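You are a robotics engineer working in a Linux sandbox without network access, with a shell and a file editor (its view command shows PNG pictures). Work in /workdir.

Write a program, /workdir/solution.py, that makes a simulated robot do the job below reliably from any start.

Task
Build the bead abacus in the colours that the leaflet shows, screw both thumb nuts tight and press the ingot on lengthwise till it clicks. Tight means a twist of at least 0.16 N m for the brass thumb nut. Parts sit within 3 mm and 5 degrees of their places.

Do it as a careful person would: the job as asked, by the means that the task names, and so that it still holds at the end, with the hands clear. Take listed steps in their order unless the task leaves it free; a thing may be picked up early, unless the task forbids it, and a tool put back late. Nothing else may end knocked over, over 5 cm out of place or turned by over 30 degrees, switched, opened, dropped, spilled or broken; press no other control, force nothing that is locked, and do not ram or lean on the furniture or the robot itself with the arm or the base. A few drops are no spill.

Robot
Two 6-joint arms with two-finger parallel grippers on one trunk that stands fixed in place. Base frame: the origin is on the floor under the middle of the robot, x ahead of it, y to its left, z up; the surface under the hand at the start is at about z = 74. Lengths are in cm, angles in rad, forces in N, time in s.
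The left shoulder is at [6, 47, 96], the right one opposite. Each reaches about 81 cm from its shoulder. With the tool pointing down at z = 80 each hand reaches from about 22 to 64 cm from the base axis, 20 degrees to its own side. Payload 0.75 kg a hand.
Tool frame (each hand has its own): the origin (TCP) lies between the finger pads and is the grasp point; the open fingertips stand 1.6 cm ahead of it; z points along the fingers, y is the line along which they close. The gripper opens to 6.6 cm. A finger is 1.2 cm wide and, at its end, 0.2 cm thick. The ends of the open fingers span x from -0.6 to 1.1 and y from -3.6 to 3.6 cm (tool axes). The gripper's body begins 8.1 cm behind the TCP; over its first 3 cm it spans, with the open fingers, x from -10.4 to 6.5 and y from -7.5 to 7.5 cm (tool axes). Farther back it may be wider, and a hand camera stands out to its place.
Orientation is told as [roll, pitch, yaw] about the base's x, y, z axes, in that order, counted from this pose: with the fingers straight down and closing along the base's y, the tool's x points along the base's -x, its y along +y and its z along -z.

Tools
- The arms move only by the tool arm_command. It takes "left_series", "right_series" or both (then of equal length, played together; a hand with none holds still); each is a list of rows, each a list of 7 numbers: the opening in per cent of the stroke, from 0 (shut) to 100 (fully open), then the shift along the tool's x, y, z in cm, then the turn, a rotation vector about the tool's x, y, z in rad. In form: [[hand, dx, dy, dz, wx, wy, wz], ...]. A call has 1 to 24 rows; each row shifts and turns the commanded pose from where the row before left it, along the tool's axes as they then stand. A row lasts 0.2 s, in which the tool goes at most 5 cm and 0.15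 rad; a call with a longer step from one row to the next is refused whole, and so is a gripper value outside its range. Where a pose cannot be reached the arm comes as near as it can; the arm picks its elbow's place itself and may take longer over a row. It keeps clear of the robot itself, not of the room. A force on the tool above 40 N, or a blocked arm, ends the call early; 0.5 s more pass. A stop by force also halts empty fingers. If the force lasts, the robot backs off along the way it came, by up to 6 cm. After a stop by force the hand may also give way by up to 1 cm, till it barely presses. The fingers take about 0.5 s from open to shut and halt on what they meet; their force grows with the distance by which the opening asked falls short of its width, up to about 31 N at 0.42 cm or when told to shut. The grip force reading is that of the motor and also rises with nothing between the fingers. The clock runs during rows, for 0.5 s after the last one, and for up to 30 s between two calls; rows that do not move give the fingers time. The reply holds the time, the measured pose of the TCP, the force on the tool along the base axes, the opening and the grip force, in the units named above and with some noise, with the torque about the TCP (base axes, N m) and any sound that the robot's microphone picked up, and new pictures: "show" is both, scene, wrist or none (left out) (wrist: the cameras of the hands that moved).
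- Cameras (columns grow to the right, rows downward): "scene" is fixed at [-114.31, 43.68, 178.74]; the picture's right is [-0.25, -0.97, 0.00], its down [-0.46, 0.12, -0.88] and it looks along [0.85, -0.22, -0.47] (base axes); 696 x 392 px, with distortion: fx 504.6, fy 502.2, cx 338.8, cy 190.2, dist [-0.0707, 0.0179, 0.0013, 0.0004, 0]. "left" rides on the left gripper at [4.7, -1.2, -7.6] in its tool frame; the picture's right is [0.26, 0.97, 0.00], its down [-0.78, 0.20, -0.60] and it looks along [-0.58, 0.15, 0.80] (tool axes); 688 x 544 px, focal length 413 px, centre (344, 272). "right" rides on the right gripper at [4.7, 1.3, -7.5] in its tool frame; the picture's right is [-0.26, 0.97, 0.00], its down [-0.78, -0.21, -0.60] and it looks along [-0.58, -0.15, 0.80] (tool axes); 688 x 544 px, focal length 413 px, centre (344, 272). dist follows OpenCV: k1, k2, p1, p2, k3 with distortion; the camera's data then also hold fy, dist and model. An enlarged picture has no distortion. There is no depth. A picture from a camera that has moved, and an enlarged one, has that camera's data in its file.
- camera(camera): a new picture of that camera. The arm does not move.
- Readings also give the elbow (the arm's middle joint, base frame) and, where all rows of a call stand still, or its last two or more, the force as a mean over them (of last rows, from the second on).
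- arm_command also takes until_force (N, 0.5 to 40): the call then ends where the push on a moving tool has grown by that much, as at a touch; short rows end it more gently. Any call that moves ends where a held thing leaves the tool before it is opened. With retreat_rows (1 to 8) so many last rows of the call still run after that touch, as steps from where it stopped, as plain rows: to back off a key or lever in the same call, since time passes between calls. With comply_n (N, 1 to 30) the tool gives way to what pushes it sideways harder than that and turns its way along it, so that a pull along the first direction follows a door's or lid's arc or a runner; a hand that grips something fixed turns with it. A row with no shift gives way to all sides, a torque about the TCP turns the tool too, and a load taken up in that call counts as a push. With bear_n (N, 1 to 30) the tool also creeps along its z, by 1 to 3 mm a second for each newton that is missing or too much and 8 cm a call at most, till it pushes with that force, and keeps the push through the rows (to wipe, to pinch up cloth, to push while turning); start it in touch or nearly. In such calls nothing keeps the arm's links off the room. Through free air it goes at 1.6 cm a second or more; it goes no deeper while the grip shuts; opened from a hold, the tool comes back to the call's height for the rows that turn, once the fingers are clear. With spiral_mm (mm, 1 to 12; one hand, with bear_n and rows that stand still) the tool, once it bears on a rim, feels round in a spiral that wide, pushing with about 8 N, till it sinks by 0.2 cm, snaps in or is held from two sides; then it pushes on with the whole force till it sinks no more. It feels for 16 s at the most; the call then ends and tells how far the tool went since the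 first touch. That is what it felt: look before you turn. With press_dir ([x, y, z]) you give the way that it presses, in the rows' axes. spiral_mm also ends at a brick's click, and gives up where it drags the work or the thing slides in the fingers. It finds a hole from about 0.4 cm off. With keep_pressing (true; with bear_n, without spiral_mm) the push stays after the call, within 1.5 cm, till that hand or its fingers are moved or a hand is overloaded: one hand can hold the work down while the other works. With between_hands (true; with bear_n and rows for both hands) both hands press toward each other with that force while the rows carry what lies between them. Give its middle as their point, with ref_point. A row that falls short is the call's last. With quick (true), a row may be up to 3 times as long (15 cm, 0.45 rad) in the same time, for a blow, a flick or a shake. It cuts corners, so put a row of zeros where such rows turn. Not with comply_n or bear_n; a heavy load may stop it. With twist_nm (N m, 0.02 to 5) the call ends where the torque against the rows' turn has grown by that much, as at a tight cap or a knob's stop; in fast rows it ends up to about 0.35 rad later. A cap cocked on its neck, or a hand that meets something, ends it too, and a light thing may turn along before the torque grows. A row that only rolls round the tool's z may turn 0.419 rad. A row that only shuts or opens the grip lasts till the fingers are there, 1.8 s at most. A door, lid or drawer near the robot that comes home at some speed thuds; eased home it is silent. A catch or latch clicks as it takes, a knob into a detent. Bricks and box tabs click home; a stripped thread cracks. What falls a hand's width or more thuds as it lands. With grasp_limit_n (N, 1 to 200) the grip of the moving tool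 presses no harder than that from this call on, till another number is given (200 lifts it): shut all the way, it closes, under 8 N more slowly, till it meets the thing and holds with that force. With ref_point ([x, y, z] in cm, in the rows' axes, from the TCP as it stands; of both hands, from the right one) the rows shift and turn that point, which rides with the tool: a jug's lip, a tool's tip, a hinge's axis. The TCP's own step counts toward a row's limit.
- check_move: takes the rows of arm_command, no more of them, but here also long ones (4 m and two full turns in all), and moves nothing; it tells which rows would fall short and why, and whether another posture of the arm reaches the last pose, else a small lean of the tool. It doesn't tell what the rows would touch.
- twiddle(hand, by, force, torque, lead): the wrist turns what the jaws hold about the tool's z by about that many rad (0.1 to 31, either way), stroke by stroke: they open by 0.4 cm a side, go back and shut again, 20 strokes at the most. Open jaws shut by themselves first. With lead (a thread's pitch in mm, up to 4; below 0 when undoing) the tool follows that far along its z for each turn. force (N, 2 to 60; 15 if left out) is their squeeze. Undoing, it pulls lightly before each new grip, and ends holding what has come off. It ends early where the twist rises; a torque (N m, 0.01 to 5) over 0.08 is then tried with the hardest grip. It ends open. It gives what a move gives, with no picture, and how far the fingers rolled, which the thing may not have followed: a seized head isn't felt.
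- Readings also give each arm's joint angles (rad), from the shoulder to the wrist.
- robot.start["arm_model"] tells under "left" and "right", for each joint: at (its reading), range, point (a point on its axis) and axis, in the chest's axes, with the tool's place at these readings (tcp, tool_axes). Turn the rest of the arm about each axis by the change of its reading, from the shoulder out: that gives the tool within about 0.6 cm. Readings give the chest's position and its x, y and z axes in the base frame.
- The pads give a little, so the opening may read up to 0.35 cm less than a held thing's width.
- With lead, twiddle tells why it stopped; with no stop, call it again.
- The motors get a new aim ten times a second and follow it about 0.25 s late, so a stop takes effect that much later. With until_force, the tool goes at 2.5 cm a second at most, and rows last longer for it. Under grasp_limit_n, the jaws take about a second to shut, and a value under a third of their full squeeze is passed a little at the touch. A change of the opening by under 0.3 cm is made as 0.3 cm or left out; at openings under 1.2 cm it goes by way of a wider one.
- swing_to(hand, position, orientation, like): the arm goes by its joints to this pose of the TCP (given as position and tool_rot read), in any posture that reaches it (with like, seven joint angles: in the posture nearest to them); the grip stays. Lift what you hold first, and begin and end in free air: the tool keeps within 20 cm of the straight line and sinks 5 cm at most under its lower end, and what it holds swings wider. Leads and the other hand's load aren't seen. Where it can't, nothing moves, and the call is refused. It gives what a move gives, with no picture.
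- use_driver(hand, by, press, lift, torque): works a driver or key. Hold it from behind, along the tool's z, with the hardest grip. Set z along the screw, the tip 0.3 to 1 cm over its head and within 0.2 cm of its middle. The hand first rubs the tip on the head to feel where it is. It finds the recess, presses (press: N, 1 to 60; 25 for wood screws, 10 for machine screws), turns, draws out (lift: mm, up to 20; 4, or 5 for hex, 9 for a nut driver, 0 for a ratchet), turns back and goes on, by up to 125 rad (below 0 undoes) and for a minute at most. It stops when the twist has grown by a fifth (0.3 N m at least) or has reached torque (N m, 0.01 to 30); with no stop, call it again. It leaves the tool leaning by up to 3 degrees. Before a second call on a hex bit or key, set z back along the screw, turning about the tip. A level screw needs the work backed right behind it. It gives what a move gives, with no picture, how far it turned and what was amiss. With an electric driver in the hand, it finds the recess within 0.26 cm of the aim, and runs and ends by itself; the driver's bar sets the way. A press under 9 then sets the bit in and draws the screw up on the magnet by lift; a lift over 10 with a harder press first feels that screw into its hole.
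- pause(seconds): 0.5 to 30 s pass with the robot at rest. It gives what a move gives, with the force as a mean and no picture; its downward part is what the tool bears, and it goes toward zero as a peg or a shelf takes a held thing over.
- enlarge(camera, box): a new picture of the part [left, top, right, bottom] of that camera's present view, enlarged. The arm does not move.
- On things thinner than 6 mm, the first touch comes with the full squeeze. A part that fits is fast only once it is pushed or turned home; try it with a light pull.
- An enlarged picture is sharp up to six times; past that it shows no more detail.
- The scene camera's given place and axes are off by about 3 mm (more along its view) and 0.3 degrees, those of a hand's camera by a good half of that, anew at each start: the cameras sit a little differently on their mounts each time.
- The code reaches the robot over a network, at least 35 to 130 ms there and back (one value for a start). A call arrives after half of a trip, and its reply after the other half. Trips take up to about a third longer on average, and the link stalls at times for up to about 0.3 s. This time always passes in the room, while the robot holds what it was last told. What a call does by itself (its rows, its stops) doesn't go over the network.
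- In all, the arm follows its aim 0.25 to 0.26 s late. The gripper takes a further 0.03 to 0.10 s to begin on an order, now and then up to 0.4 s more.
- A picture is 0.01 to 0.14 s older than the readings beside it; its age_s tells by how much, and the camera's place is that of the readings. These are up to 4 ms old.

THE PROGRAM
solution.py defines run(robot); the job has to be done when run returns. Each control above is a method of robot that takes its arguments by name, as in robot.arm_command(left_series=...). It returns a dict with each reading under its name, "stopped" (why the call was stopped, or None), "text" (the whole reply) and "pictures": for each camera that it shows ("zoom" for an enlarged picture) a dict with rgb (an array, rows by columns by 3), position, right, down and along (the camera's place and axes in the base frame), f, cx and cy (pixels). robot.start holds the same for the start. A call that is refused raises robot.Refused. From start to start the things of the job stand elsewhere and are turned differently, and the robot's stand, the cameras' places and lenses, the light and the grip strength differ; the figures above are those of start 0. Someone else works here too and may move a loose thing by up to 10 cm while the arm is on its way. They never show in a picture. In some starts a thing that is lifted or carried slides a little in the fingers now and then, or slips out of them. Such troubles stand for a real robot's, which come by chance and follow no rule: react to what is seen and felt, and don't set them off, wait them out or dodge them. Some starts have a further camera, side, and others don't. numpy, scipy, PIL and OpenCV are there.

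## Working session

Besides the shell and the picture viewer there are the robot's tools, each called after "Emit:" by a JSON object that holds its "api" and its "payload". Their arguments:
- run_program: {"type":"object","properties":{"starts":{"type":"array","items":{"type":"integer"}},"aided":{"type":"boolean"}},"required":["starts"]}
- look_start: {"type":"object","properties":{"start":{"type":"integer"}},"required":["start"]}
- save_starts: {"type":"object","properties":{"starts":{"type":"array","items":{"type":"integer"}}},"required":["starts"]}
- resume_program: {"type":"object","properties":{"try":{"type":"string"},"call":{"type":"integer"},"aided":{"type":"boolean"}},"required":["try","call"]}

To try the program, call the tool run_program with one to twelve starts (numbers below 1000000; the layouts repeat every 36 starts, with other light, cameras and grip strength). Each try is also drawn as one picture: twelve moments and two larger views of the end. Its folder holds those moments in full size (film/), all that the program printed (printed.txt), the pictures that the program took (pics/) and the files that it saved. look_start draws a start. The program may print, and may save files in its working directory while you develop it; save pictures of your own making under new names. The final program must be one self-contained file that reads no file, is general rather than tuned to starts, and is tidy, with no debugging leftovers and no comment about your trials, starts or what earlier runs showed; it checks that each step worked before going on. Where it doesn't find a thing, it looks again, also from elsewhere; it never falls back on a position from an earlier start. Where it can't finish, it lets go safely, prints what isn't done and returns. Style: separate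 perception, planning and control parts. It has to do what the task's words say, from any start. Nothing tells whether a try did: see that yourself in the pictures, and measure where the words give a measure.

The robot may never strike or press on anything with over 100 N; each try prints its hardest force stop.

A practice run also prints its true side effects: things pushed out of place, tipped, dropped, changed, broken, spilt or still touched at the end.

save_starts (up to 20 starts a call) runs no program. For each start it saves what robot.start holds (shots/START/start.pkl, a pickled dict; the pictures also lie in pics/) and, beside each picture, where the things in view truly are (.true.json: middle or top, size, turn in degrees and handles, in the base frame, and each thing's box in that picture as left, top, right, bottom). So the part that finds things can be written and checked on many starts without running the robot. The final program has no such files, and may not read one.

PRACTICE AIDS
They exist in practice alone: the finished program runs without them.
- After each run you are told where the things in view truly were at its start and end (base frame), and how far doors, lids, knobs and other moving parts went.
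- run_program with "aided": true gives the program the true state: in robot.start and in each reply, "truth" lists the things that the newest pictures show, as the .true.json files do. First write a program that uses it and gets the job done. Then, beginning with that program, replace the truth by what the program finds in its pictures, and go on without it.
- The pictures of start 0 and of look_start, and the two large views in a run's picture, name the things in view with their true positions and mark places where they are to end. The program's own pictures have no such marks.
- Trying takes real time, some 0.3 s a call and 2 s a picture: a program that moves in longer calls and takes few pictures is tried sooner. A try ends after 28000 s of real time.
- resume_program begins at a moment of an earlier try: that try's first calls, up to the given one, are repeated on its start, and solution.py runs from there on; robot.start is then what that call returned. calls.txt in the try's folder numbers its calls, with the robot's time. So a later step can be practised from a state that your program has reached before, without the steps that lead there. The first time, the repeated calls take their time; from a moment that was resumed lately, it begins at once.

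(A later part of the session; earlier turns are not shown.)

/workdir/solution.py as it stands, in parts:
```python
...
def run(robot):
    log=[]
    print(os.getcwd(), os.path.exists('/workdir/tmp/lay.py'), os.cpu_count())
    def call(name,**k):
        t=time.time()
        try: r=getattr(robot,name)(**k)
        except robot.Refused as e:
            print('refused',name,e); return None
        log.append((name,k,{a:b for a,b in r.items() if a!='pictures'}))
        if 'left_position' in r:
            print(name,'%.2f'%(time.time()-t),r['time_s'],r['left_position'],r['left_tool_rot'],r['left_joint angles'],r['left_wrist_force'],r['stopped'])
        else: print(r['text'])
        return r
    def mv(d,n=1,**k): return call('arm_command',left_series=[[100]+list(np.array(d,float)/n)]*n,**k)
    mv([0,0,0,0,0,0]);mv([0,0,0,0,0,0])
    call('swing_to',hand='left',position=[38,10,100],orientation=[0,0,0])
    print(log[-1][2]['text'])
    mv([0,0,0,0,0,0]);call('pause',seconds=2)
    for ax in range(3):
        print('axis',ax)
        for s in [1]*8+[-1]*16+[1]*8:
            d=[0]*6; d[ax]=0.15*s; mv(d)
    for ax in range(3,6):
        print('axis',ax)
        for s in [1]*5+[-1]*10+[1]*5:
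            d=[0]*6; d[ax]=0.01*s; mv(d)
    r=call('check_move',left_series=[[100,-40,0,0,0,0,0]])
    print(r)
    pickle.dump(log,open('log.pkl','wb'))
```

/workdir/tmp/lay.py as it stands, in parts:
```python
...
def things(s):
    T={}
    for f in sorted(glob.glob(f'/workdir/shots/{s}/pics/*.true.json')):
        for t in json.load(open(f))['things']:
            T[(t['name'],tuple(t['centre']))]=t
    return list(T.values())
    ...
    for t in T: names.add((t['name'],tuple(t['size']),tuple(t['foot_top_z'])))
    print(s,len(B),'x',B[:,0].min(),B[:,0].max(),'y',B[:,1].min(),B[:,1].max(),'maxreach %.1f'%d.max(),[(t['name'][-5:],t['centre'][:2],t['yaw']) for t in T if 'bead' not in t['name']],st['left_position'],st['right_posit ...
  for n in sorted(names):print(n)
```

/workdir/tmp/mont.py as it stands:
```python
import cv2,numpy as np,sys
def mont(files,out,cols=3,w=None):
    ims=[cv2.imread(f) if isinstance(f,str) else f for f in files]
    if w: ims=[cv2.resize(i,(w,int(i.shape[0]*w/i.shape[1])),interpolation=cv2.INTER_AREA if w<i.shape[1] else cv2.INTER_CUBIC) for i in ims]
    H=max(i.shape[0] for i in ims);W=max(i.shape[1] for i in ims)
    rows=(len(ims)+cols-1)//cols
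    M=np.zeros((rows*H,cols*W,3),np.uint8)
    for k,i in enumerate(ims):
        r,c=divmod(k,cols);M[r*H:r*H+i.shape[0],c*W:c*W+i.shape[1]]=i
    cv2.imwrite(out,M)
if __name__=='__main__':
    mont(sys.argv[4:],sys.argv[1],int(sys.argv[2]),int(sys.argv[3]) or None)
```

```bash
cd /workdir; mkdir -p dev; cat > dev/kin0.py <<'E'
import numpy as np, pickle
from scipy.spatial.transform import Rotation as Rot
R0=np.diag([-1.,1,-1])
def rpy2R(r): return Rot.from_euler('xyz',r).as_matrix()@R0
def R2rpy(R): return Rot.from_matrix(R@R0).as_euler('xyz')
def rv(v): return Rot.from_rotvec(v).as_matrix()
J=[0,1,3,4,5,6]
class Kin:
    def __init__(s,m,chest=np.array([0,0,96.])):
        s.at=np.array(m['at'])[J]; s.ax=np.array(m['axis'])[J]; s.ax/=np.linalg.norm(s.ax,axis=1)[:,None]
        s.pt=np.array(m['point'])[J]+chest; s.tcp=np.array(m['tcp'])+chest
        U,_,V=np.linalg.svd(np.array(m['tool_axes']).T); s.R=U@V
        s.rng=np.array(m['range'])[J]
    def fk(s,q,full=False):
        R=np.eye(3);t=np.zeros(3);A=[];P=[]
        for i in range(6):
            A.append(R@s.ax[i]);P.append(R@s.pt[i]+t)
            Ri=rv(s.ax[i]*(q[i]-s.at[i])); t=t+R@(s.pt[i]-Ri@s.pt[i]); R=R@Ri
        p=R@s.tcp+t
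        if full: return p,R@s.R,np.array(A),np.array(P)
        return p,R@s.R
    def jac(s,q):
        p,R,A,P=s.fk(q,True); return p,R,np.vstack([np.cross(A,p-P).T,A.T])
    def ik(s,p,R,q):
        q=np.array(q,float)
        for _ in range(50):
            p1,R1,Jm=s.jac(q); e=np.r_[p-p1,Rot.from_matrix(R@R1.T).as_rotvec()]
            if np.abs(e).max()<1e-6:break
            d=np.linalg.solve(Jm,e); q+=d*min(1,0.3/np.abs(d).max())
        return q
E
cat > tmp/a1.py <<'E'
import sys; sys.path.insert(0,'/workdir/dev')
from kin0 import *
np.set_printoptions(precision=3,suppress=True,linewidth=170)
st=pickle.load(open('shots/0/start.pkl','rb'))
for h in ['left','right']:
    K=Kin(st['arm_model'][h]); p,R,A,P=K.fk(np.zeros(6),True); print(h,p,R,A,P,sep='\n')
K=Kin(st['arm_model']['left'])
log=pickle.load(open('runs/005_start0/log.pkl','rb'))
p=None;out=[]
for n,k,r in log:
    if n=='swing_to': p=np.array(k['position'],float);R=rpy2R(k['orientation'])
    if p is None or 'left_position' not in r: continue
    if n=='arm_command':
        for row in k['left_series']: p=p+R@row[1:4]; R=R@rv(row[4:7])
    q=np.array(r['left_joint angles'])[J]
    qc=K.ik(p,R,q); pf,Rf,Jm=K.jac(q)
    Jm[:3]/=100
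    tau=Jm.T@np.r_[r['left_wrist_force'],r['left_moment']]
    out.append(np.r_[qc,q,tau,pf-r['left_position']])
out=np.array(out)
print(out[:,18:].mean(0),out[:,18:].std(0))
for j in range(6):
    e=out[:,j]-out[:,6+j]; c=np.polyfit(e,out[:,12+j],1)
    print(j,'e range',np.percentile(e,[0,5,50,95,100]),'tau fit',c,np.std(out[:,12+j]-np.polyval(c,e)))
import cv2
W=1600;H=200;img=np.full((6*H,W,3),255,np.uint8)
for j in range(6):
    a=out[:,[j,6+j]];lo,hi=a.min(),a.max()
    for c,col in ((0,(0,0,255)),(1,(255,0,0))):
        pts=np.c_[np.arange(len(a))*W/len(a),j*H+H-10-(a[:,c]-lo)/(hi-lo)*(H-20)].astype(np.int32); cv2.polylines(img,[pts],False,col,1,cv2.LINE_AA)
    cv2.putText(img,'%d span %.3f'%(j,hi-lo),(5,j*H+20),0,0.6,(0,0,0))
cv2.imwrite('tmp/p.png',img)
E
python3 tmp/a1.py
```

```text
left
[ 11.958  47.    175.976]
[[ 1.     0.001 -0.001]
 [-0.001  1.     0.   ]
 [ 0.001 -0.     1.   ]]
[[ 0.  0. -1.]
 [-0.  1.  0.]
 [-0.  1. -0.]
 [ 0. -0. -1.]
 [-0.  1. -0.]
 [ 0. -0. -1.]]
[[  6.     47.     91.2  ]
 [  6.     47.     96.   ]
 [ 11.958  46.999 126.003]
 [ 11.964  46.997 146.001]
 [ 11.966  47.003 156.002]
 [ 11.962  47.004 166.474]]
right
[ 11.946 -46.998 175.973]
[[ 1.    -0.001 -0.001]
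 [ 0.001  1.     0.   ]
 [ 0.001 -0.     1.   ]]
[[ 0.  0.  1.]
 [ 0.  1.  0.]
 [ 0.  1.  0.]
 [ 0.  0.  1.]
 [-0.  1. -0.]
 [-0.  0.  1.]]
[[  6.    -47.     91.19 ]
 [  6.    -47.     96.   ]
 [ 11.958 -46.997 126.   ]
 [ 11.962 -46.996 145.996]
 [ 11.954 -47.    155.998]
 [ 11.954 -46.998 166.48 ]]
[ 0.008 -0.003  0.   ] [0.025 0.023 0.036]
0 e range [-0.008 -0.007 -0.002  0.007  0.008] tau fit [-26.744  -0.009] 0.24777609541386747
1 e range [-0.038 -0.035 -0.023 -0.005 -0.002] tau fit [31.727  0.844] 0.5761314133813522
2 e range [-0.027 -0.022 -0.008  0.002  0.007] tau fit [-182.533   -1.883] 0.9168554146870223
3 e range [-0.007 -0.004 -0.001  0.003  0.007] tau fit [2.967 0.011] 0.12235879830610699
4 e range [-0.011 -0.006  0.001  0.007  0.008] tau fit [128.206  -0.231] 1.1660607527114508
5 e range [-0.009 -0.006 -0.     0.008  0.01 ] tau fit [-9.873  0.013] 0.02907058408141512
```

View /workdir/tmp/p.png

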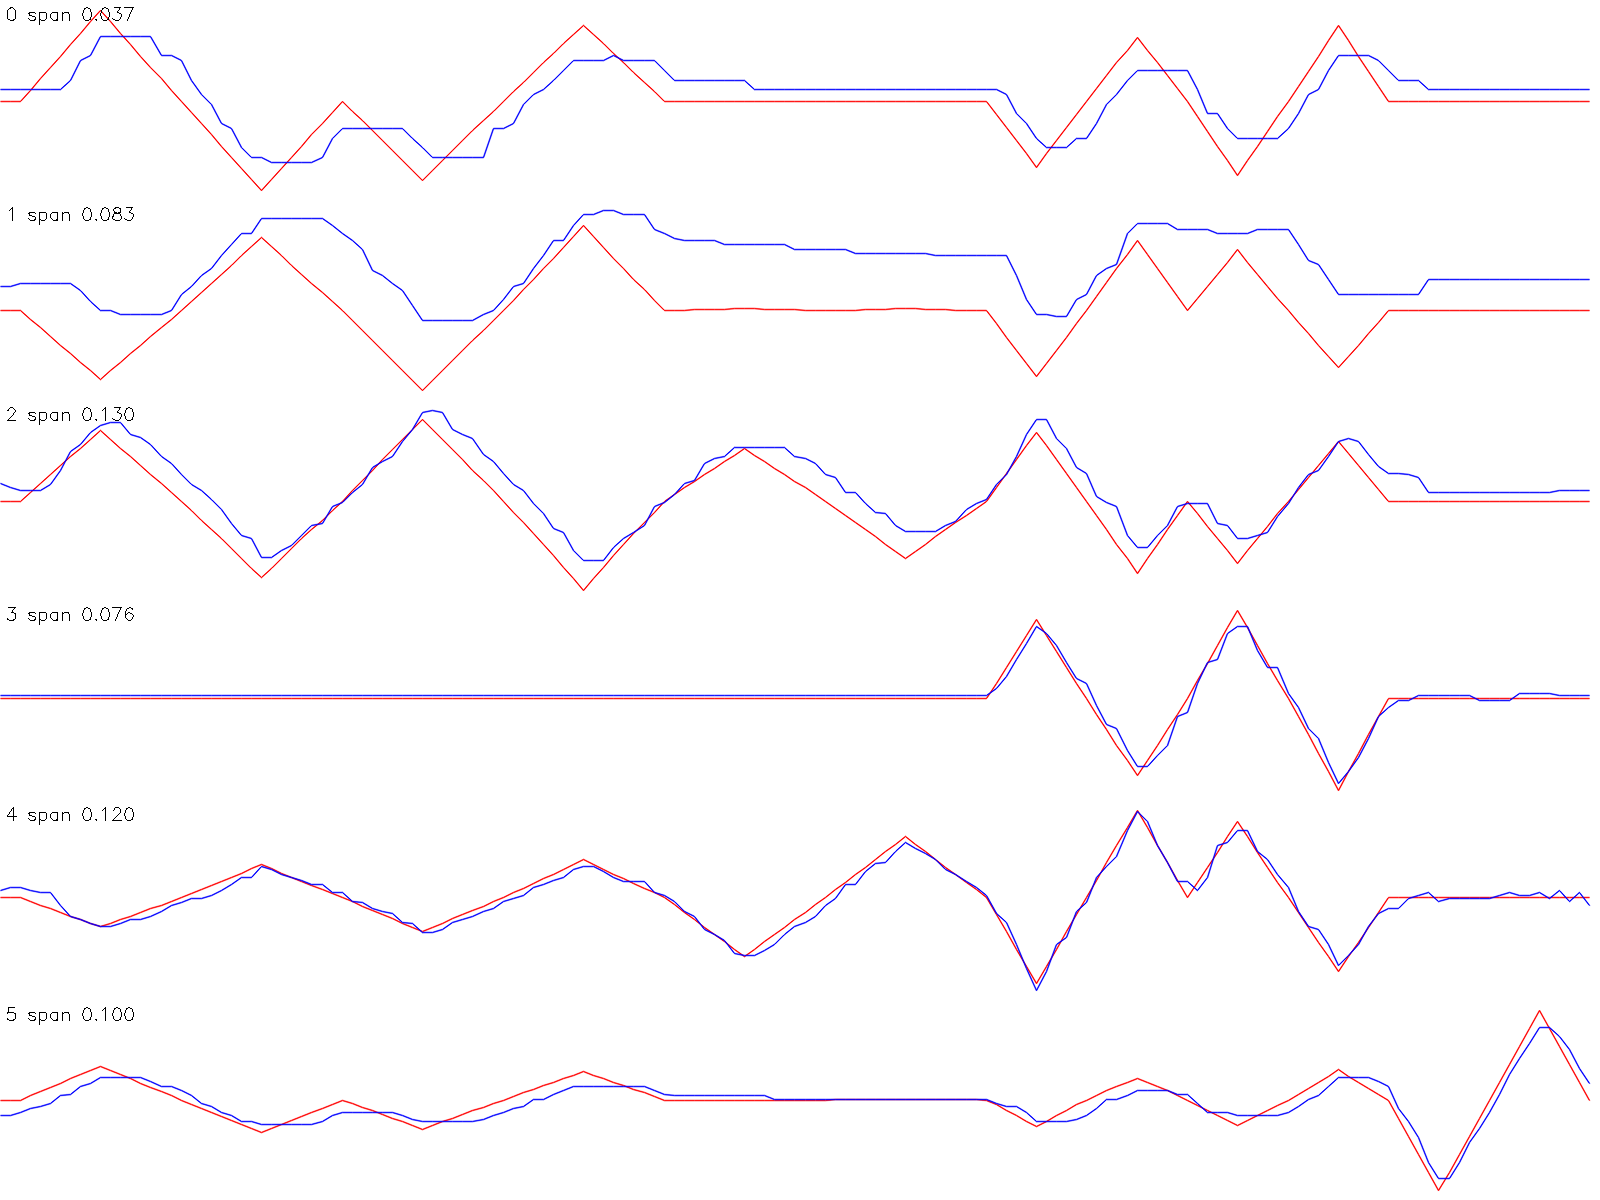

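```bash
cd /workdir
cat > dev/rig0.py <<'E'
import sys; sys.path.insert(0,'/workdir/dev')
from kin0 import *
import time
def toolR(head,tilt,roll=0):
    return rv([0,0,head])@rv([0,-tilt,0])@R0@rv([0,0,roll])
class Rig:
    def __init__(s,robot):
        s.robot=robot; s.log=[]; s.last=robot.start
        s.K={h:Kin(robot.start['arm_model'][h]) for h in ('left','right')}
        s.cmd={}; s.grip={'left':100,'right':100}; s.npic=0
        s.log.append(('start',{},robot.start,{}))
    def call(s,name,**k):
        r=getattr(s.robot,name)(**k)
        if 'left_position' in r: s.last=r
        s.log.append((name,k,r,dict(s.cmd)))
        if r['stopped']: print('stopped',r['stopped'])
        return r
    def swing(s,h,p,R):
        s.cmd[h]=(np.array(p,float),R)
        return s.call('swing_to',hand=h,position=list(map(float,p)),orientation=list(map(float,R2rpy(R))))
    def rows(s,h,p,R,n):
        p0,Ra=s.cmd[h]; w=Rot.from_matrix(Ra.T@R).as_rotvec(); out=[]
        for i in range(n):
            Ri=Ra@rv(w*i/n); out.append([s.grip[h]]+list(Ri.T@(p-p0)/n)+list(w/n))
        return out
    def go(s,hold=0,step=4.5,**kw):
        T={h:kw.pop(h) for h in ('left','right') if h in kw}
        n=1
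        for h,(p,R) in T.items():
            p0,Ra=s.cmd[h]; n=max(n,int(np.ceil(max(np.linalg.norm(p-p0)/step,Rot.from_matrix(Ra.T@R).magnitude()/0.145))))
        rows={h:s.rows(h,np.array(p,float),R,n)+[[s.grip[h],0,0,0,0,0,0]]*hold for h,(p,R) in T.items()}
        for h,(p,R) in T.items(): s.cmd[h]=(np.array(p,float),R)
        n+=hold
        for i in range(0,n,24):
            r=s.call('arm_command',**{h+'_series':[list(map(float,x)) for x in v[i:i+24]] for h,v in rows.items()},**(kw if i+24>=n else {}))
        return r
    def save(s): pickle.dump(s.log,open('log.pkl','wb'))
def polar(h,az,r,z,tilt,roll):
    sg=1 if h=='left' else -1
    a=-sg*np.radians(az)
    return np.array([6+r*np.cos(a),47*sg+r*np.sin(a),z]),toolR(a,np.radians(tilt),sg*np.radians(roll))
E
cat > solution.py <<'E'
import sys; sys.path.insert(0,'/workdir/dev')
from rig0 import *
def run(robot):
    t0=time.time(); print('wall',t0)
    g=Rig(robot)
    for h in ('left','right'): g.swing(h,*polar(h,35,42,105,0,0))
    P=[(35,40,108,-25,0),(45,40,104,-15,0),(20,42,106,-20,40),(40,44,100,0,0),(40,44,100,0,50),(30,44,100,0,100),(25,46,100,0,150),(40,42,100,0,-50),(35,42,100,0,-100),(48,44,100,20,0),(30,34,100,0,30),(20,52,98,0,70),(10,48,90,0,70),(10,48,90,15,70),(35,42,100,0,0)]
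    for i,a in enumerate(P):
        if i==len(P)-1: g.grip={'left':40,'right':0}
        r=g.go(left=polar('left',*a),right=polar('right',*a),hold=1,show='wrist')
        print(a,r['time_s'],'%.1f'%(time.time()-t0),r['left_joint angles'],r['right_joint angles'])
    g.save(); print('wall',time.time())
E
```

```text
(no output)
```

Emit:
{"api": "run_program", "payload": {"starts": [2,16,23], "aided": true}}

```text
start 2: the program ran to its end; ended at 29 s after 17 calls; force stops 0; side effects: none; picture: runs/006_start2/film.png
truly, at the start (base frame, cm): abacus foot middle [44.3, 8.6, 82.7], turned -91.0 degrees; abacus bead middle [30.1, 3.6, 74.8], turned -127.0 degrees; abacus bead middle [37.9, 31.4, 74.8], turned -2.0 degrees; abacus bead middle [30.8, 46.6, 74.8], turned 107.0 degrees; abacus bead middle [56.7, -13.7, 74.8], turned -168.0 degrees; abacus bead middle [41.5, 23.4, 74.8], turned -38.0 degrees; abacus bead middle [54.7, 2.5, 74.8], turned 71.0 degrees; abacus bead middle [56.7, 24.3, 74.8], turned 134.0 degrees; abacus bead middle [31.2, 12.3, 74.8], turned 177.0 degrees; abacus bead middle [28.1, -13.0, 74.8], turned -30.0 degrees; abacus bead middle [53.8, 10.7, 74.8], turned 68.0 degrees; abacus bead middle [24.7, -3.6, 74.8], turned -156.0 degrees; abacus bead middle [35.2, 21.5, 74.8], turned 123.0 degrees; abacus beam middle [47.7, 32.7, 74.6], turned -88.0 degrees; abacus top rail middle [44.0, -25.1, 74.7], turned 178.0 degrees; brass thumb nut middle [37.0, 36.4, 75.1], turned -134.0 degrees
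truly, at the end (base frame, cm): abacus foot middle [44.3, 8.6, 82.7], turned -91.0 degrees; abacus bead middle [30.1, 3.6, 74.8], turned -127.0 degrees; abacus bead middle [37.9, 31.4, 74.8], turned -2.0 degrees; abacus bead middle [56.7, -13.7, 74.8], turned -168.0 degrees; abacus bead middle [41.5, 23.4, 74.8], turned -38.0 degrees; abacus bead middle [54.7, 2.5, 74.8], turned 71.0 degrees; abacus bead middle [23.2, 32.0, 74.8], turned 105.0 degrees; abacus bead middle [24.6, 20.9, 74.8], turned 118.0 degrees; abacus bead middle [56.7, 24.3, 74.8], turned 134.0 degrees; abacus bead middle [31.2, 12.3, 74.8], turned 177.0 degrees; abacus bead middle [53.8, 10.7, 74.8], turned 68.0 degrees; abacus bead middle [24.7, -3.6, 74.8], turned -156.0 degrees; abacus bead middle [35.2, 21.5, 74.8], turned 123.0 degrees; abacus beam middle [47.7, 32.7, 74.6], turned -88.0 degrees; abacus top rail middle [44.0, -25.1, 74.7], turned 178.0 degrees; brass thumb nut middle [37.0, 36.4, 75.1], turned -134.0 degrees
wall 1798285849.8202028
(35, 40, 108, -25, 0) 4.6 8.4 [0.614, 0.475, 0.0, 0.925, 0.0, 2.196, 0.005] [0.613, 0.468, 0.0, 0.937, 0.002, 2.185, 0.002]
(45, 40, 104, -15, 0) 5.9 11.6 [0.785, 0.358, 0.0, 1.222, 0.003, 1.861, 0.0] [0.782, 0.358, 0.0, 1.218, 0.002, 1.859, 0.002]
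(20, 42, 106, -20, 40) 7.6 15.7 [0.349, 0.489, 0.0, 0.946, 0.0, 2.079, -0.691] [0.347, 0.485, 0.0, 0.956, -0.003, 2.075, -0.695]
(40, 44, 100, 0, 0) 9.3 19.0 [0.696, 0.316, 0.0, 1.389, 0.002, 1.47, -0.01] [0.698, 0.318, 0.0, 1.386, 0.002, 1.473, -0.01]
(40, 44, 100, 0, 50) 11.5 23.0 [0.696, 0.314, 0.0, 1.393, -0.003, 1.473, -0.866] [0.698, 0.314, 0.0, 1.393, -0.002, 1.468, -0.862]
(30, 44, 100, 0, 100) 13.4 27.2 [0.527, 0.312, 0.0, 1.395, -0.003, 1.468, -1.738] [0.527, 0.305, 0.0, 1.403, -0.002, 1.463, -1.737]
(25, 46, 100, 0, 150) 15.5 31.5 [0.443, 0.37, 0.0, 1.293, -0.003, 1.504, -2.609] [0.443, 0.361, 0.0, 1.309, -0.003, 1.494, -2.609]
(40, 42, 100, 0, -50) 17.0 35.7 [0.473, 0.358, 0.0, 1.326, -0.003, 1.487, -3.054] [0.471, 0.354, 0.0, 1.335, -0.003, 1.484, -3.054]
(35, 42, 100, 0, -100) 19.3 40.0 [0.538, 0.276, 0.0, 1.449, -0.003, 1.447, -2.039] [0.532, 0.272, 0.0, 1.45, -0.002, 1.449, -2.046]
(48, 44, 100, 20, 0) 21.6 44.3 [0.49, 0.483, 0.0, 1.126, -0.082, 1.733, -3.056] [0.492, 0.482, 0.0, 1.131, -0.089, 1.731, -3.051]
(30, 34, 100, 0, 30) 22.9 47.3 [0.595, 0.627, 0.0, 0.864, -0.105, 1.695, -3.058] [0.595, 0.637, 0.0, 0.85, -0.108, 1.702, -3.056]
(20, 52, 98, 0, 70) 23.7 50.5 [0.656, 0.585, 0.0, 0.988, -0.115, 1.634, -3.06] [0.656, 0.59, 0.0, 0.976, -0.113, 1.634, -3.056]
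(10, 48, 90, 0, 70) 25.3 54.0 [0.614, 1.086, 0.0, 0.246, -0.122, 1.852, -2.988] [0.607, 1.084, 0.0, 0.25, -0.119, 1.848, -2.997]
(10, 48, 90, 15, 70) 26.1 56.6 [0.606, 1.098, 0.0, 0.246, -0.099, 1.85, -2.99] [0.599, 1.089, 0.0, 0.251, -0.091, 1.845, -2.997]
(35, 42, 100, 0, 0) 28.7 60.3 [0.511, 0.223, 0.0, 1.354, -0.342, 1.536, -2.278] [0.506, 0.213, 0.0, 1.363, -0.332, 1.538, -2.288]
wall 1798285910.1618197

start 16: the program ran to its end; ended at 28 s after 17 calls; force stops 0; side effects: none; picture: runs/006_start16/film.png
truly, at the start (base frame, cm): abacus foot middle [46.0, 2.0, 82.7], turned -90.0 degrees; abacus bead middle [33.9, 38.1, 74.8], turned 60.0 degrees; abacus bead middle [40.7, 39.0, 74.8], turned -2.0 degrees; abacus bead middle [39.1, 23.5, 74.8], turned 65.0 degrees; abacus bead middle [47.0, -21.6, 74.8], turned 10.0 degrees; abacus bead middle [33.8, 13.1, 74.8], turned -119.0 degrees; abacus bead middle [39.5, -29.3, 74.8], turned 180.0 degrees; abacus bead middle [26.6, 36.6, 74.8], turned 74.0 degrees; abacus bead middle [29.2, 28.9, 74.8], turned -174.0 degrees; abacus bead middle [28.5, 23.6, 74.8], turned -109.0 degrees; abacus bead middle [25.3, -16.6, 74.8], turned -155.0 degrees; abacus bead middle [36.2, -0.3, 74.8], turned 89.0 degrees; abacus bead middle [54.2, 11.4, 74.8], turned -128.0 degrees; abacus bead middle [45.8, 17.9, 74.8], turned -177.0 degrees; abacus bead middle [58.8, 1.9, 74.8], turned 139.0 degrees; abacus bead middle [58.5, 18.2, 74.8], turned 106.0 degrees
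truly, at the end (base frame, cm): abacus foot middle [46.0, 2.0, 82.7], turned -90.0 degrees; abacus bead middle [33.9, 38.1, 74.8], turned 60.0 degrees; abacus bead middle [40.7, 39.0, 74.8], turned -2.0 degrees; abacus bead middle [39.1, 23.5, 74.8], turned 65.0 degrees; abacus bead middle [47.0, -21.6, 74.8], turned 10.0 degrees; abacus bead middle [33.8, 13.1, 74.8], turned -119.0 degrees; abacus bead middle [39.5, -29.3, 74.8], turned 180.0 degrees; abacus bead middle [26.6, 36.6, 74.8], turned 74.0 degrees; abacus bead middle [29.2, 28.9, 74.8], turned -174.0 degrees; abacus bead middle [28.5, 23.6, 74.8], turned -109.0 degrees; abacus bead middle [25.3, -16.6, 74.8], turned -155.0 degrees; abacus bead middle [36.2, -0.3, 74.8], turned 89.0 degrees; abacus bead middle [54.2, 11.4, 74.8], turned -128.0 degrees; abacus bead middle [45.8, 17.9, 74.8], turned -177.0 degrees; abacus bead middle [58.8, 1.9, 74.8], turned 139.0 degrees; abacus bead middle [58.5, 18.2, 74.8], turned 106.0 degrees
wall 1798285847.098578
(35, 40, 108, -25, 0) 4.5 6.4 [0.613, 0.468, 0.0, 0.932, 0.0, 2.185, 0.002] [0.613, 0.471, 0.0, 0.93, 0.002, 2.19, 0.002]
(45, 40, 104, -15, 0) 5.8 9.3 [0.785, 0.349, 0.0, 1.239, 0.0, 1.84, 0.002] [0.787, 0.354, 0.0, 1.22, 0.0, 1.862, 0.0]
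(20, 42, 106, -20, 40) 7.4 13.3 [0.351, 0.476, 0.0, 0.963, 0.003, 2.061, -0.693] [0.354, 0.496, 0.0, 0.93, 0.002, 2.089, -0.684]
(40, 44, 100, 0, 0) 9.0 16.6 [0.695, 0.309, 0.0, 1.407, 0.002, 1.45, -0.01] [0.702, 0.323, 0.0, 1.379, 0.002, 1.477, 0.0]
(40, 44, 100, 0, 50) 11.2 20.8 [0.695, 0.309, 0.0, 1.407, -0.003, 1.45, -0.862] [0.702, 0.314, 0.0, 1.395, -0.002, 1.466, -0.869]
(30, 44, 100, 0, 100) 13.1 24.6 [0.529, 0.302, 0.0, 1.414, 0.0, 1.447, -1.742] [0.524, 0.309, 0.0, 1.401, -0.002, 1.466, -1.742]
(25, 46, 100, 0, 150) 15.1 28.5 [0.443, 0.356, 0.0, 1.316, -0.002, 1.478, -2.611] [0.438, 0.365, 0.0, 1.299, 0.0, 1.503, -2.611]
(40, 42, 100, 0, -50) 16.6 32.6 [0.469, 0.351, 0.0, 1.34, 0.0, 1.471, -3.033] [0.469, 0.358, 0.0, 1.328, 0.0, 1.489, -3.06]
(35, 42, 100, 0, -100) 18.8 36.9 [0.532, 0.265, 0.0, 1.466, -0.002, 1.431, -2.04] [0.532, 0.272, 0.0, 1.456, -0.002, 1.445, -2.047]
(48, 44, 100, 20, 0) 21.0 41.6 [0.49, 0.476, 0.0, 1.138, -0.086, 1.717, -3.033] [0.49, 0.487, 0.0, 1.122, -0.086, 1.735, -3.056]
(30, 34, 100, 0, 30) 22.2 44.6 [0.59, 0.62, 0.0, 0.878, -0.112, 1.679, -3.033] [0.597, 0.632, 0.0, 0.86, -0.108, 1.691, -3.06]
(20, 52, 98, 0, 70) 23.2 48.2 [0.628, 0.599, 0.0, 0.958, -0.115, 1.634, -3.033] [0.632, 0.611, 0.0, 0.935, -0.11, 1.651, -3.061]
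(10, 48, 90, 0, 70) 24.6 51.3 [0.595, 1.058, 0.0, 0.258, -0.119, 1.852, -3.005] [0.592, 1.042, 0.0, 0.298, -0.113, 1.84, -3.002]
(10, 48, 90, 15, 70) 25.4 53.9 [0.574, 1.084, 0.0, 0.209, -0.063, 1.888, -3.009] [0.572, 1.068, 0.0, 0.246, -0.058, 1.878, -3.004]
(35, 42, 100, 0, 0) 27.7 57.5 [0.461, 0.201, 0.0, 1.346, -0.297, 1.553, -2.332] [0.461, 0.223, 0.0, 1.316, -0.3, 1.574, -2.332]
wall 1798285904.696162

start 23: the program ran to its end; ended at 28 s after 17 calls; force stops 0; side effects: none; picture: runs/006_start23/film.png
truly, at the start (base frame, cm): abacus foot middle [46.0, -3.0, 82.7], turned -90.0 degrees; abacus bead middle [54.2, -14.1, 74.8], turned -56.0 degrees; abacus bead middle [38.5, -27.3, 74.8], turned -162.0 degrees; abacus bead middle [57.1, 20.1, 74.8], turned 84.0 degrees; abacus bead middle [34.2, 30.4, 74.8], turned -42.0 degrees; abacus bead middle [31.2, -19.3, 74.8], turned 120.0 degrees; abacus bead middle [38.0, -5.6, 74.8], turned -122.0 degrees; abacus bead middle [39.7, -19.8, 74.8], turned 164.0 degrees; abacus bead middle [30.7, -12.1, 74.8], turned 91.0 degrees; abacus beam middle [45.6, 21.4, 74.6], turned -87.0 degrees; abacus top rail middle [60.5, -32.5, 74.7], turned -8.0 degrees; brass thumb nut middle [40.3, 14.6, 75.1], turned -90.0 degrees; brass thumb nut middle [55.3, -4.8, 75.1], turned 177.0 degrees; lucky ingot middle [52.5, 11.9, 75.2], turned 66.0 degrees; leaflet middle [69.1, -5.7, 87.3], turned -86.0 degrees
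truly, at the end (base frame, cm): abacus foot middle [46.0, -3.0, 82.7], turned -90.0 degrees; abacus bead middle [54.5, 0.3, 74.8], turned -81.0 degrees; abacus bead middle [31.9, 3.7, 74.8], turned 62.0 degrees; abacus bead middle [26.5, 24.5, 74.8], turned 168.0 degrees; abacus bead middle [54.2, -14.1, 74.8], turned -56.0 degrees; abacus bead middle [27.5, 33.7, 74.8], turned 149.0 degrees; abacus bead middle [35.7, 10.7, 74.8], turned -165.0 degrees; abacus bead middle [57.1, 20.1, 74.8], turned 84.0 degrees; abacus bead middle [34.2, 30.4, 74.8], turned -42.0 degrees; abacus beam middle [45.6, 21.4, 74.6], turned -87.0 degrees; abacus top rail middle [60.5, -32.5, 74.7], turned -8.0 degrees; brass thumb nut middle [55.3, -4.8, 75.1], turned 177.0 degrees; lucky ingot middle [52.5, 11.9, 75.2], turned 66.0 degrees; leaflet middle [69.1, -5.7, 87.3], turned -86.0 degrees
wall 1798285849.8419075
(35, 40, 108, -25, 0) 4.3 6.5 [0.616, 0.475, 0.0, 0.916, -0.002, 2.189, 0.0] [0.616, 0.476, 0.0, 0.915, -0.003, 2.192, 0.003]
(45, 40, 104, -15, 0) 5.5 9.5 [0.785, 0.349, 0.0, 1.232, 0.0, 1.843, 0.002] [0.784, 0.358, 0.0, 1.218, -0.002, 1.85, 0.002]
(20, 42, 106, -20, 40) 7.1 13.8 [0.349, 0.478, 0.0, 0.958, 0.002, 2.058, -0.691] [0.353, 0.489, 0.0, 0.942, 0.002, 2.066, -0.695]
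(40, 44, 100, 0, 0) 8.7 17.7 [0.689, 0.307, 0.0, 1.412, 0.003, 1.445, -0.017] [0.7, 0.311, 0.0, 1.398, 0.002, 1.456, -0.003]
(40, 44, 100, 0, 50) 10.9 22.0 [0.691, 0.304, 0.0, 1.415, 0.0, 1.445, -0.867] [0.7, 0.307, 0.0, 1.407, -0.002, 1.449, -0.867]
(30, 44, 100, 0, 100) 12.7 25.8 [0.524, 0.305, 0.0, 1.412, 0.005, 1.447, -1.744] [0.527, 0.302, 0.0, 1.41, -0.002, 1.452, -1.738]
(25, 46, 100, 0, 150) 14.7 29.5 [0.438, 0.353, 0.0, 1.316, 0.005, 1.478, -2.615] [0.44, 0.358, 0.0, 1.311, 0.002, 1.478, -2.611]
(40, 42, 100, 0, -50) 16.2 34.0 [0.468, 0.353, 0.0, 1.34, 0.003, 1.468, -3.056] [0.469, 0.351, 0.0, 1.34, 0.002, 1.468, -3.056]
(35, 42, 100, 0, -100) 18.4 38.4 [0.534, 0.269, 0.0, 1.466, -0.002, 1.428, -2.04] [0.538, 0.267, 0.0, 1.464, -0.003, 1.428, -2.035]
(48, 44, 100, 20, 0) 20.6 42.8 [0.489, 0.476, 0.0, 1.136, -0.086, 1.71, -3.053] [0.489, 0.482, 0.0, 1.129, -0.08, 1.719, -3.053]
(30, 34, 100, 0, 30) 21.8 45.9 [0.595, 0.62, 0.0, 0.874, -0.112, 1.677, -3.056] [0.604, 0.63, 0.0, 0.86, -0.112, 1.658, -3.058]
(20, 52, 98, 0, 70) 22.6 49.4 [0.632, 0.6, 0.0, 0.949, -0.115, 1.634, -3.056] [0.667, 0.597, 0.0, 0.967, -0.12, 1.604, -3.058]
(10, 48, 90, 0, 70) 24.2 52.8 [0.592, 1.077, 0.0, 0.236, -0.117, 1.855, -3.0] [0.625, 1.051, 0.0, 0.278, -0.124, 1.817, -3.005]
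(10, 48, 90, 15, 70) 25.2 55.5 [0.583, 1.087, 0.0, 0.213, -0.089, 1.864, -3.002] [0.604, 1.061, 0.0, 0.257, -0.061, 1.84, -3.005]
(35, 42, 100, 0, 0) 27.7 59.4 [0.483, 0.201, 0.0, 1.353, -0.33, 1.539, -2.292] [0.489, 0.19, 0.0, 1.368, -0.3, 1.518, -2.323]
wall 1798285909.2415743
```

```bash
cd /workdir; ls runs; grep wall runs/00[6-9]*/printed.txt; cat runs/006*/printed.txt
```

```text
002_start1
004_start0
005_start0
006_start16
006_start2
006_start23
runs/006_start16/printed.txt:wall 1798285847.098578
runs/006_start16/printed.txt:wall 1798285904.696162
runs/006_start2/printed.txt:wall 1798285849.8202028
runs/006_start2/printed.txt:wall 1798285910.1618197
runs/006_start23/printed.txt:wall 1798285849.8419075
runs/006_start23/printed.txt:wall 1798285909.2415743
wall 1798285847.098578
(35, 40, 108, -25, 0) 4.5 6.4 [0.613, 0.468, 0.0, 0.932, 0.0, 2.185, 0.002] [0.613, 0.471, 0.0, 0.93, 0.002, 2.19, 0.002]
(45, 40, 104, -15, 0) 5.8 9.3 [0.785, 0.349, 0.0, 1.239, 0.0, 1.84, 0.002] [0.787, 0.354, 0.0, 1.22, 0.0, 1.862, 0.0]
(20, 42, 106, -20, 40) 7.4 13.3 [0.351, 0.476, 0.0, 0.963, 0.003, 2.061, -0.693] [0.354, 0.496, 0.0, 0.93, 0.002, 2.089, -0.684]
(40, 44, 100, 0, 0) 9.0 16.6 [0.695, 0.309, 0.0, 1.407, 0.002, 1.45, -0.01] [0.702, 0.323, 0.0, 1.379, 0.002, 1.477, 0.0]
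(40, 44, 100, 0, 50) 11.2 20.8 [0.695, 0.309, 0.0, 1.407, -0.003, 1.45, -0.862] [0.702, 0.314, 0.0, 1.395, -0.002, 1.466, -0.869]
(30, 44, 100, 0, 100) 13.1 24.6 [0.529, 0.302, 0.0, 1.414, 0.0, 1.447, -1.742] [0.524, 0.309, 0.0, 1.401, -0.002, 1.466, -1.742]
(25, 46, 100, 0, 150) 15.1 28.5 [0.443, 0.356, 0.0, 1.316, -0.002, 1.478, -2.611] [0.438, 0.365, 0.0, 1.299, 0.0, 1.503, -2.611]
(40, 42, 100, 0, -50) 16.6 32.6 [0.469, 0.351, 0.0, 1.34, 0.0, 1.471, -3.033] [0.469, 0.358, 0.0, 1.328, 0.0, 1.489, -3.06]
(35, 42, 100, 0, -100) 18.8 36.9 [0.532, 0.265, 0.0, 1.466, -0.002, 1.431, -2.04] [0.532, 0.272, 0.0, 1.456, -0.002, 1.445, -2.047]
(48, 44, 100, 20, 0) 21.0 41.6 [0.49, 0.476, 0.0, 1.138, -0.086, 1.717, -3.033] [0.49, 0.487, 0.0, 1.122, -0.086, 1.735, -3.056]
(30, 34, 100, 0, 30) 22.2 44.6 [0.59, 0.62, 0.0, 0.878, -0.112, 1.679, -3.033] [0.597, 0.632, 0.0, 0.86, -0.108, 1.691, -3.06]
(20, 52, 98, 0, 70) 23.2 48.2 [0.628, 0.599, 0.0, 0.958, -0.115, 1.634, -3.033] [0.632, 0.611, 0.0, 0.935, -0.11, 1.651, -3.061]
(10, 48, 90, 0, 70) 24.6 51.3 [0.595, 1.058, 0.0, 0.258, -0.119, 1.852, -3.005] [0.592, 1.042, 0.0, 0.298, -0.113, 1.84, -3.002]
(10, 48, 90, 15, 70) 25.4 53.9 [0.574, 1.084, 0.0, 0.209, -0.063, 1.888, -3.009] [0.572, 1.068, 0.0, 0.246, -0.058, 1.878, -3.004]
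(35, 42, 100, 0, 0) 27.7 57.5 [0.461, 0.201, 0.0, 1.346, -0.297, 1.553, -2.332] [0.461, 0.223, 0.0, 1.316, -0.3, 1.574, -2.332]
wall 1798285904.696162
wall 1798285849.8202028
(35, 40, 108, -25, 0) 4.6 8.4 [0.614, 0.475, 0.0, 0.925, 0.0, 2.196, 0.005] [0.613, 0.468, 0.0, 0.937, 0.002, 2.185, 0.002]
(45, 40, 104, -15, 0) 5.9 11.6 [0.785, 0.358, 0.0, 1.222, 0.003, 1.861, 0.0] [0.782, 0.358, 0.0, 1.218, 0.002, 1.859, 0.002]
(20, 42, 106, -20, 40) 7.6 15.7 [0.349, 0.489, 0.0, 0.946, 0.0, 2.079, -0.691] [0.347, 0.485, 0.0, 0.956, -0.003, 2.075, -0.695]
(40, 44, 100, 0, 0) 9.3 19.0 [0.696, 0.316, 0.0, 1.389, 0.002, 1.47, -0.01] [0.698, 0.318, 0.0, 1.386, 0.002, 1.473, -0.01]
(40, 44, 100, 0, 50) 11.5 23.0 [0.696, 0.314, 0.0, 1.393, -0.003, 1.473, -0.866] [0.698, 0.314, 0.0, 1.393, -0.002, 1.468, -0.862]
(30, 44, 100, 0, 100) 13.4 27.2 [0.527, 0.312, 0.0, 1.395, -0.003, 1.468, -1.738] [0.527, 0.305, 0.0, 1.403, -0.002, 1.463, -1.737]
(25, 46, 100, 0, 150) 15.5 31.5 [0.443, 0.37, 0.0, 1.293, -0.003, 1.504, -2.609] [0.443, 0.361, 0.0, 1.309, -0.003, 1.494, -2.609]
(40, 42, 100, 0, -50) 17.0 35.7 [0.473, 0.358, 0.0, 1.326, -0.003, 1.487, -3.054] [0.471, 0.354, 0.0, 1.335, -0.003, 1.484, -3.054]
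(35, 42, 100, 0, -100) 19.3 40.0 [0.538, 0.276, 0.0, 1.449, -0.003, 1.447, -2.039] [0.532, 0.272, 0.0, 1.45, -0.002, 1.449, -2.046]
(48, 44, 100, 20, 0) 21.6 44.3 [0.49, 0.483, 0.0, 1.126, -0.082, 1.733, -3.056] [0.492, 0.482, 0.0, 1.131, -0.089, 1.731, -3.051]
(30, 34, 100, 0, 30) 22.9 47.3 [0.595, 0.627, 0.0, 0.864, -0.105, 1.695, -3.058] [0.595, 0.637, 0.0, 0.85, -0.108, 1.702, -3.056]
(20, 52, 98, 0, 70) 23.7 50.5 [0.656, 0.585, 0.0, 0.988, -0.115, 1.634, -3.06] [0.656, 0.59, 0.0, 0.976, -0.113, 1.634, -3.056]
(10, 48, 90, 0, 70) 25.3 54.0 [0.614, 1.086, 0.0, 0.246, -0.122, 1.852, -2.988] [0.607, 1.084, 0.0, 0.25, -0.119, 1.848, -2.997]
(10, 48, 90, 15, 70) 26.1 56.6 [0.606, 1.098, 0.0, 0.246, -0.099, 1.85, -2.99] [0.599, 1.089, 0.0, 0.251, -0.091, 1.845, -2.997]
(35, 42, 100, 0, 0) 28.7 60.3 [0.511, 0.223, 0.0, 1.354, -0.342, 1.536, -2.278] [0.506, 0.213, 0.0, 1.363, -0.332, 1.538, -2.288]
wall 1798285910.1618197
wall 1798285849.8419075
(35, 40, 108, -25, 0) 4.3 6.5 [0.616, 0.475, 0.0, 0.916, -0.002, 2.189, 0.0] [0.616, 0.476, 0.0, 0.915, -0.003, 2.192, 0.003]
(45, 40, 104, -15, 0) 5.5 9.5 [0.785, 0.349, 0.0, 1.232, 0.0, 1.843, 0.002] [0.784, 0.358, 0.0, 1.218, -0.002, 1.85, 0.002]
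(20, 42, 106, -20, 40) 7.1 13.8 [0.349, 0.478, 0.0, 0.958, 0.002, 2.058, -0.691] [0.353, 0.489, 0.0, 0.942, 0.002, 2.066, -0.695]
(40, 44, 100, 0, 0) 8.7 17.7 [0.689, 0.307, 0.0, 1.412, 0.003, 1.445, -0.017] [0.7, 0.311, 0.0, 1.398, 0.002, 1.456, -0.003]
(40, 44, 100, 0, 50) 10.9 22.0 [0.691, 0.304, 0.0, 1.415, 0.0, 1.445, -0.867] [0.7, 0.307, 0.0, 1.407, -0.002, 1.449, -0.867]
(30, 44, 100, 0, 100) 12.7 25.8 [0.524, 0.305, 0.0, 1.412, 0.005, 1.447, -1.744] [0.527, 0.302, 0.0, 1.41, -0.002, 1.452, -1.738]
(25, 46, 100, 0, 150) 14.7 29.5 [0.438, 0.353, 0.0, 1.316, 0.005, 1.478, -2.615] [0.44, 0.358, 0.0, 1.311, 0.002, 1.478, -2.611]
(40, 42, 100, 0, -50) 16.2 34.0 [0.468, 0.353, 0.0, 1.34, 0.003, 1.468, -3.056] [0.469, 0.351, 0.0, 1.34, 0.002, 1.468, -3.056]
(35, 42, 100, 0, -100) 18.4 38.4 [0.534, 0.269, 0.0, 1.466, -0.002, 1.428, -2.04] [0.538, 0.267, 0.0, 1.464, -0.003, 1.428, -2.035]
(48, 44, 100, 20, 0) 20.6 42.8 [0.489, 0.476, 0.0, 1.136, -0.086, 1.71, -3.053] [0.489, 0.482, 0.0, 1.129, -0.08, 1.719, -3.053]
(30, 34, 100, 0, 30) 21.8 45.9 [0.595, 0.62, 0.0, 0.874, -0.112, 1.677, -3.056] [0.604, 0.63, 0.0, 0.86, -0.112, 1.658, -3.058]
(20, 52, 98, 0, 70) 22.6 49.4 [0.632, 0.6, 0.0, 0.949, -0.115, 1.634, -3.056] [0.667, 0.597, 0.0, 0.967, -0.12, 1.604, -3.058]
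(10, 48, 90, 0, 70) 24.2 52.8 [0.592, 1.077, 0.0, 0.236, -0.117, 1.855, -3.0] [0.625, 1.051, 0.0, 0.278, -0.124, 1.817, -3.005]
(10, 48, 90, 15, 70) 25.2 55.5 [0.583, 1.087, 0.0, 0.213, -0.089, 1.864, -3.002] [0.604, 1.061, 0.0, 0.257, -0.061, 1.84, -3.005]
(35, 42, 100, 0, 0) 27.7 59.4 [0.483, 0.201, 0.0, 1.353, -0.33, 1.539, -2.292] [0.489, 0.19, 0.0, 1.368, -0.3, 1.518, -2.323]
wall 1798285909.2415743
```

```bash
cd /workdir
ls runs/006_start2/pics | head -12; python3 tmp/mont.py tmp/m1.png 3 0 runs/006_start2/pics/{003_left,003_right,005_left,007_left,012_left,014_left,016_left,017_left,017_right}.png
```

```text
000_left.json
000_left.png
000_right.json
000_right.png
000_scene.json
000_scene.png
003_left.json
003_left.png
003_right.json
003_right.png
004_left.json
004_left.png[ WARN:0@0.038] global loadsave.cpp:275 findDecoder imread_('runs/006_start2/pics/005_left.png'): can't open/read file: check file path/integrity
[ WARN:0@0.090] global loadsave.cpp:275 findDecoder imread_('runs/006_start2/pics/017_left.png'): can't open/read file: check file path/integrity
[ WARN:0@0.090] global loadsave.cpp:275 findDecoder imread_('runs/006_start2/pics/017_right.png'): can't open/read file: check file path/integrity
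Traceback (most recent call last):
  File "/workdir/tmp/mont.py", line 12, in <module>
    mont(sys.argv[4:],sys.argv[1],int(sys.argv[2]),int(sys.argv[3]) or None)
    ~~~~^^^^^^^^^^^^^^^^^^^^^^^^^^^^^^^^^^^^^^^^^^^^^^^^^^^^^^^^^^^^^^^^^^^^
  File "/workdir/tmp/mont.py", line 5, in mont
    H=max(i.shape[0] for i in ims);W=max(i.shape[1] for i in ims)
  File "/workdir/tmp/mont.py", line 5, in <genexpr>
    H=max(i.shape[0] for i in ims);W=max(i.shape[1] for i in ims)
          ^^^^^^^
AttributeError: 'NoneType' object has no attribute 'shape'
```

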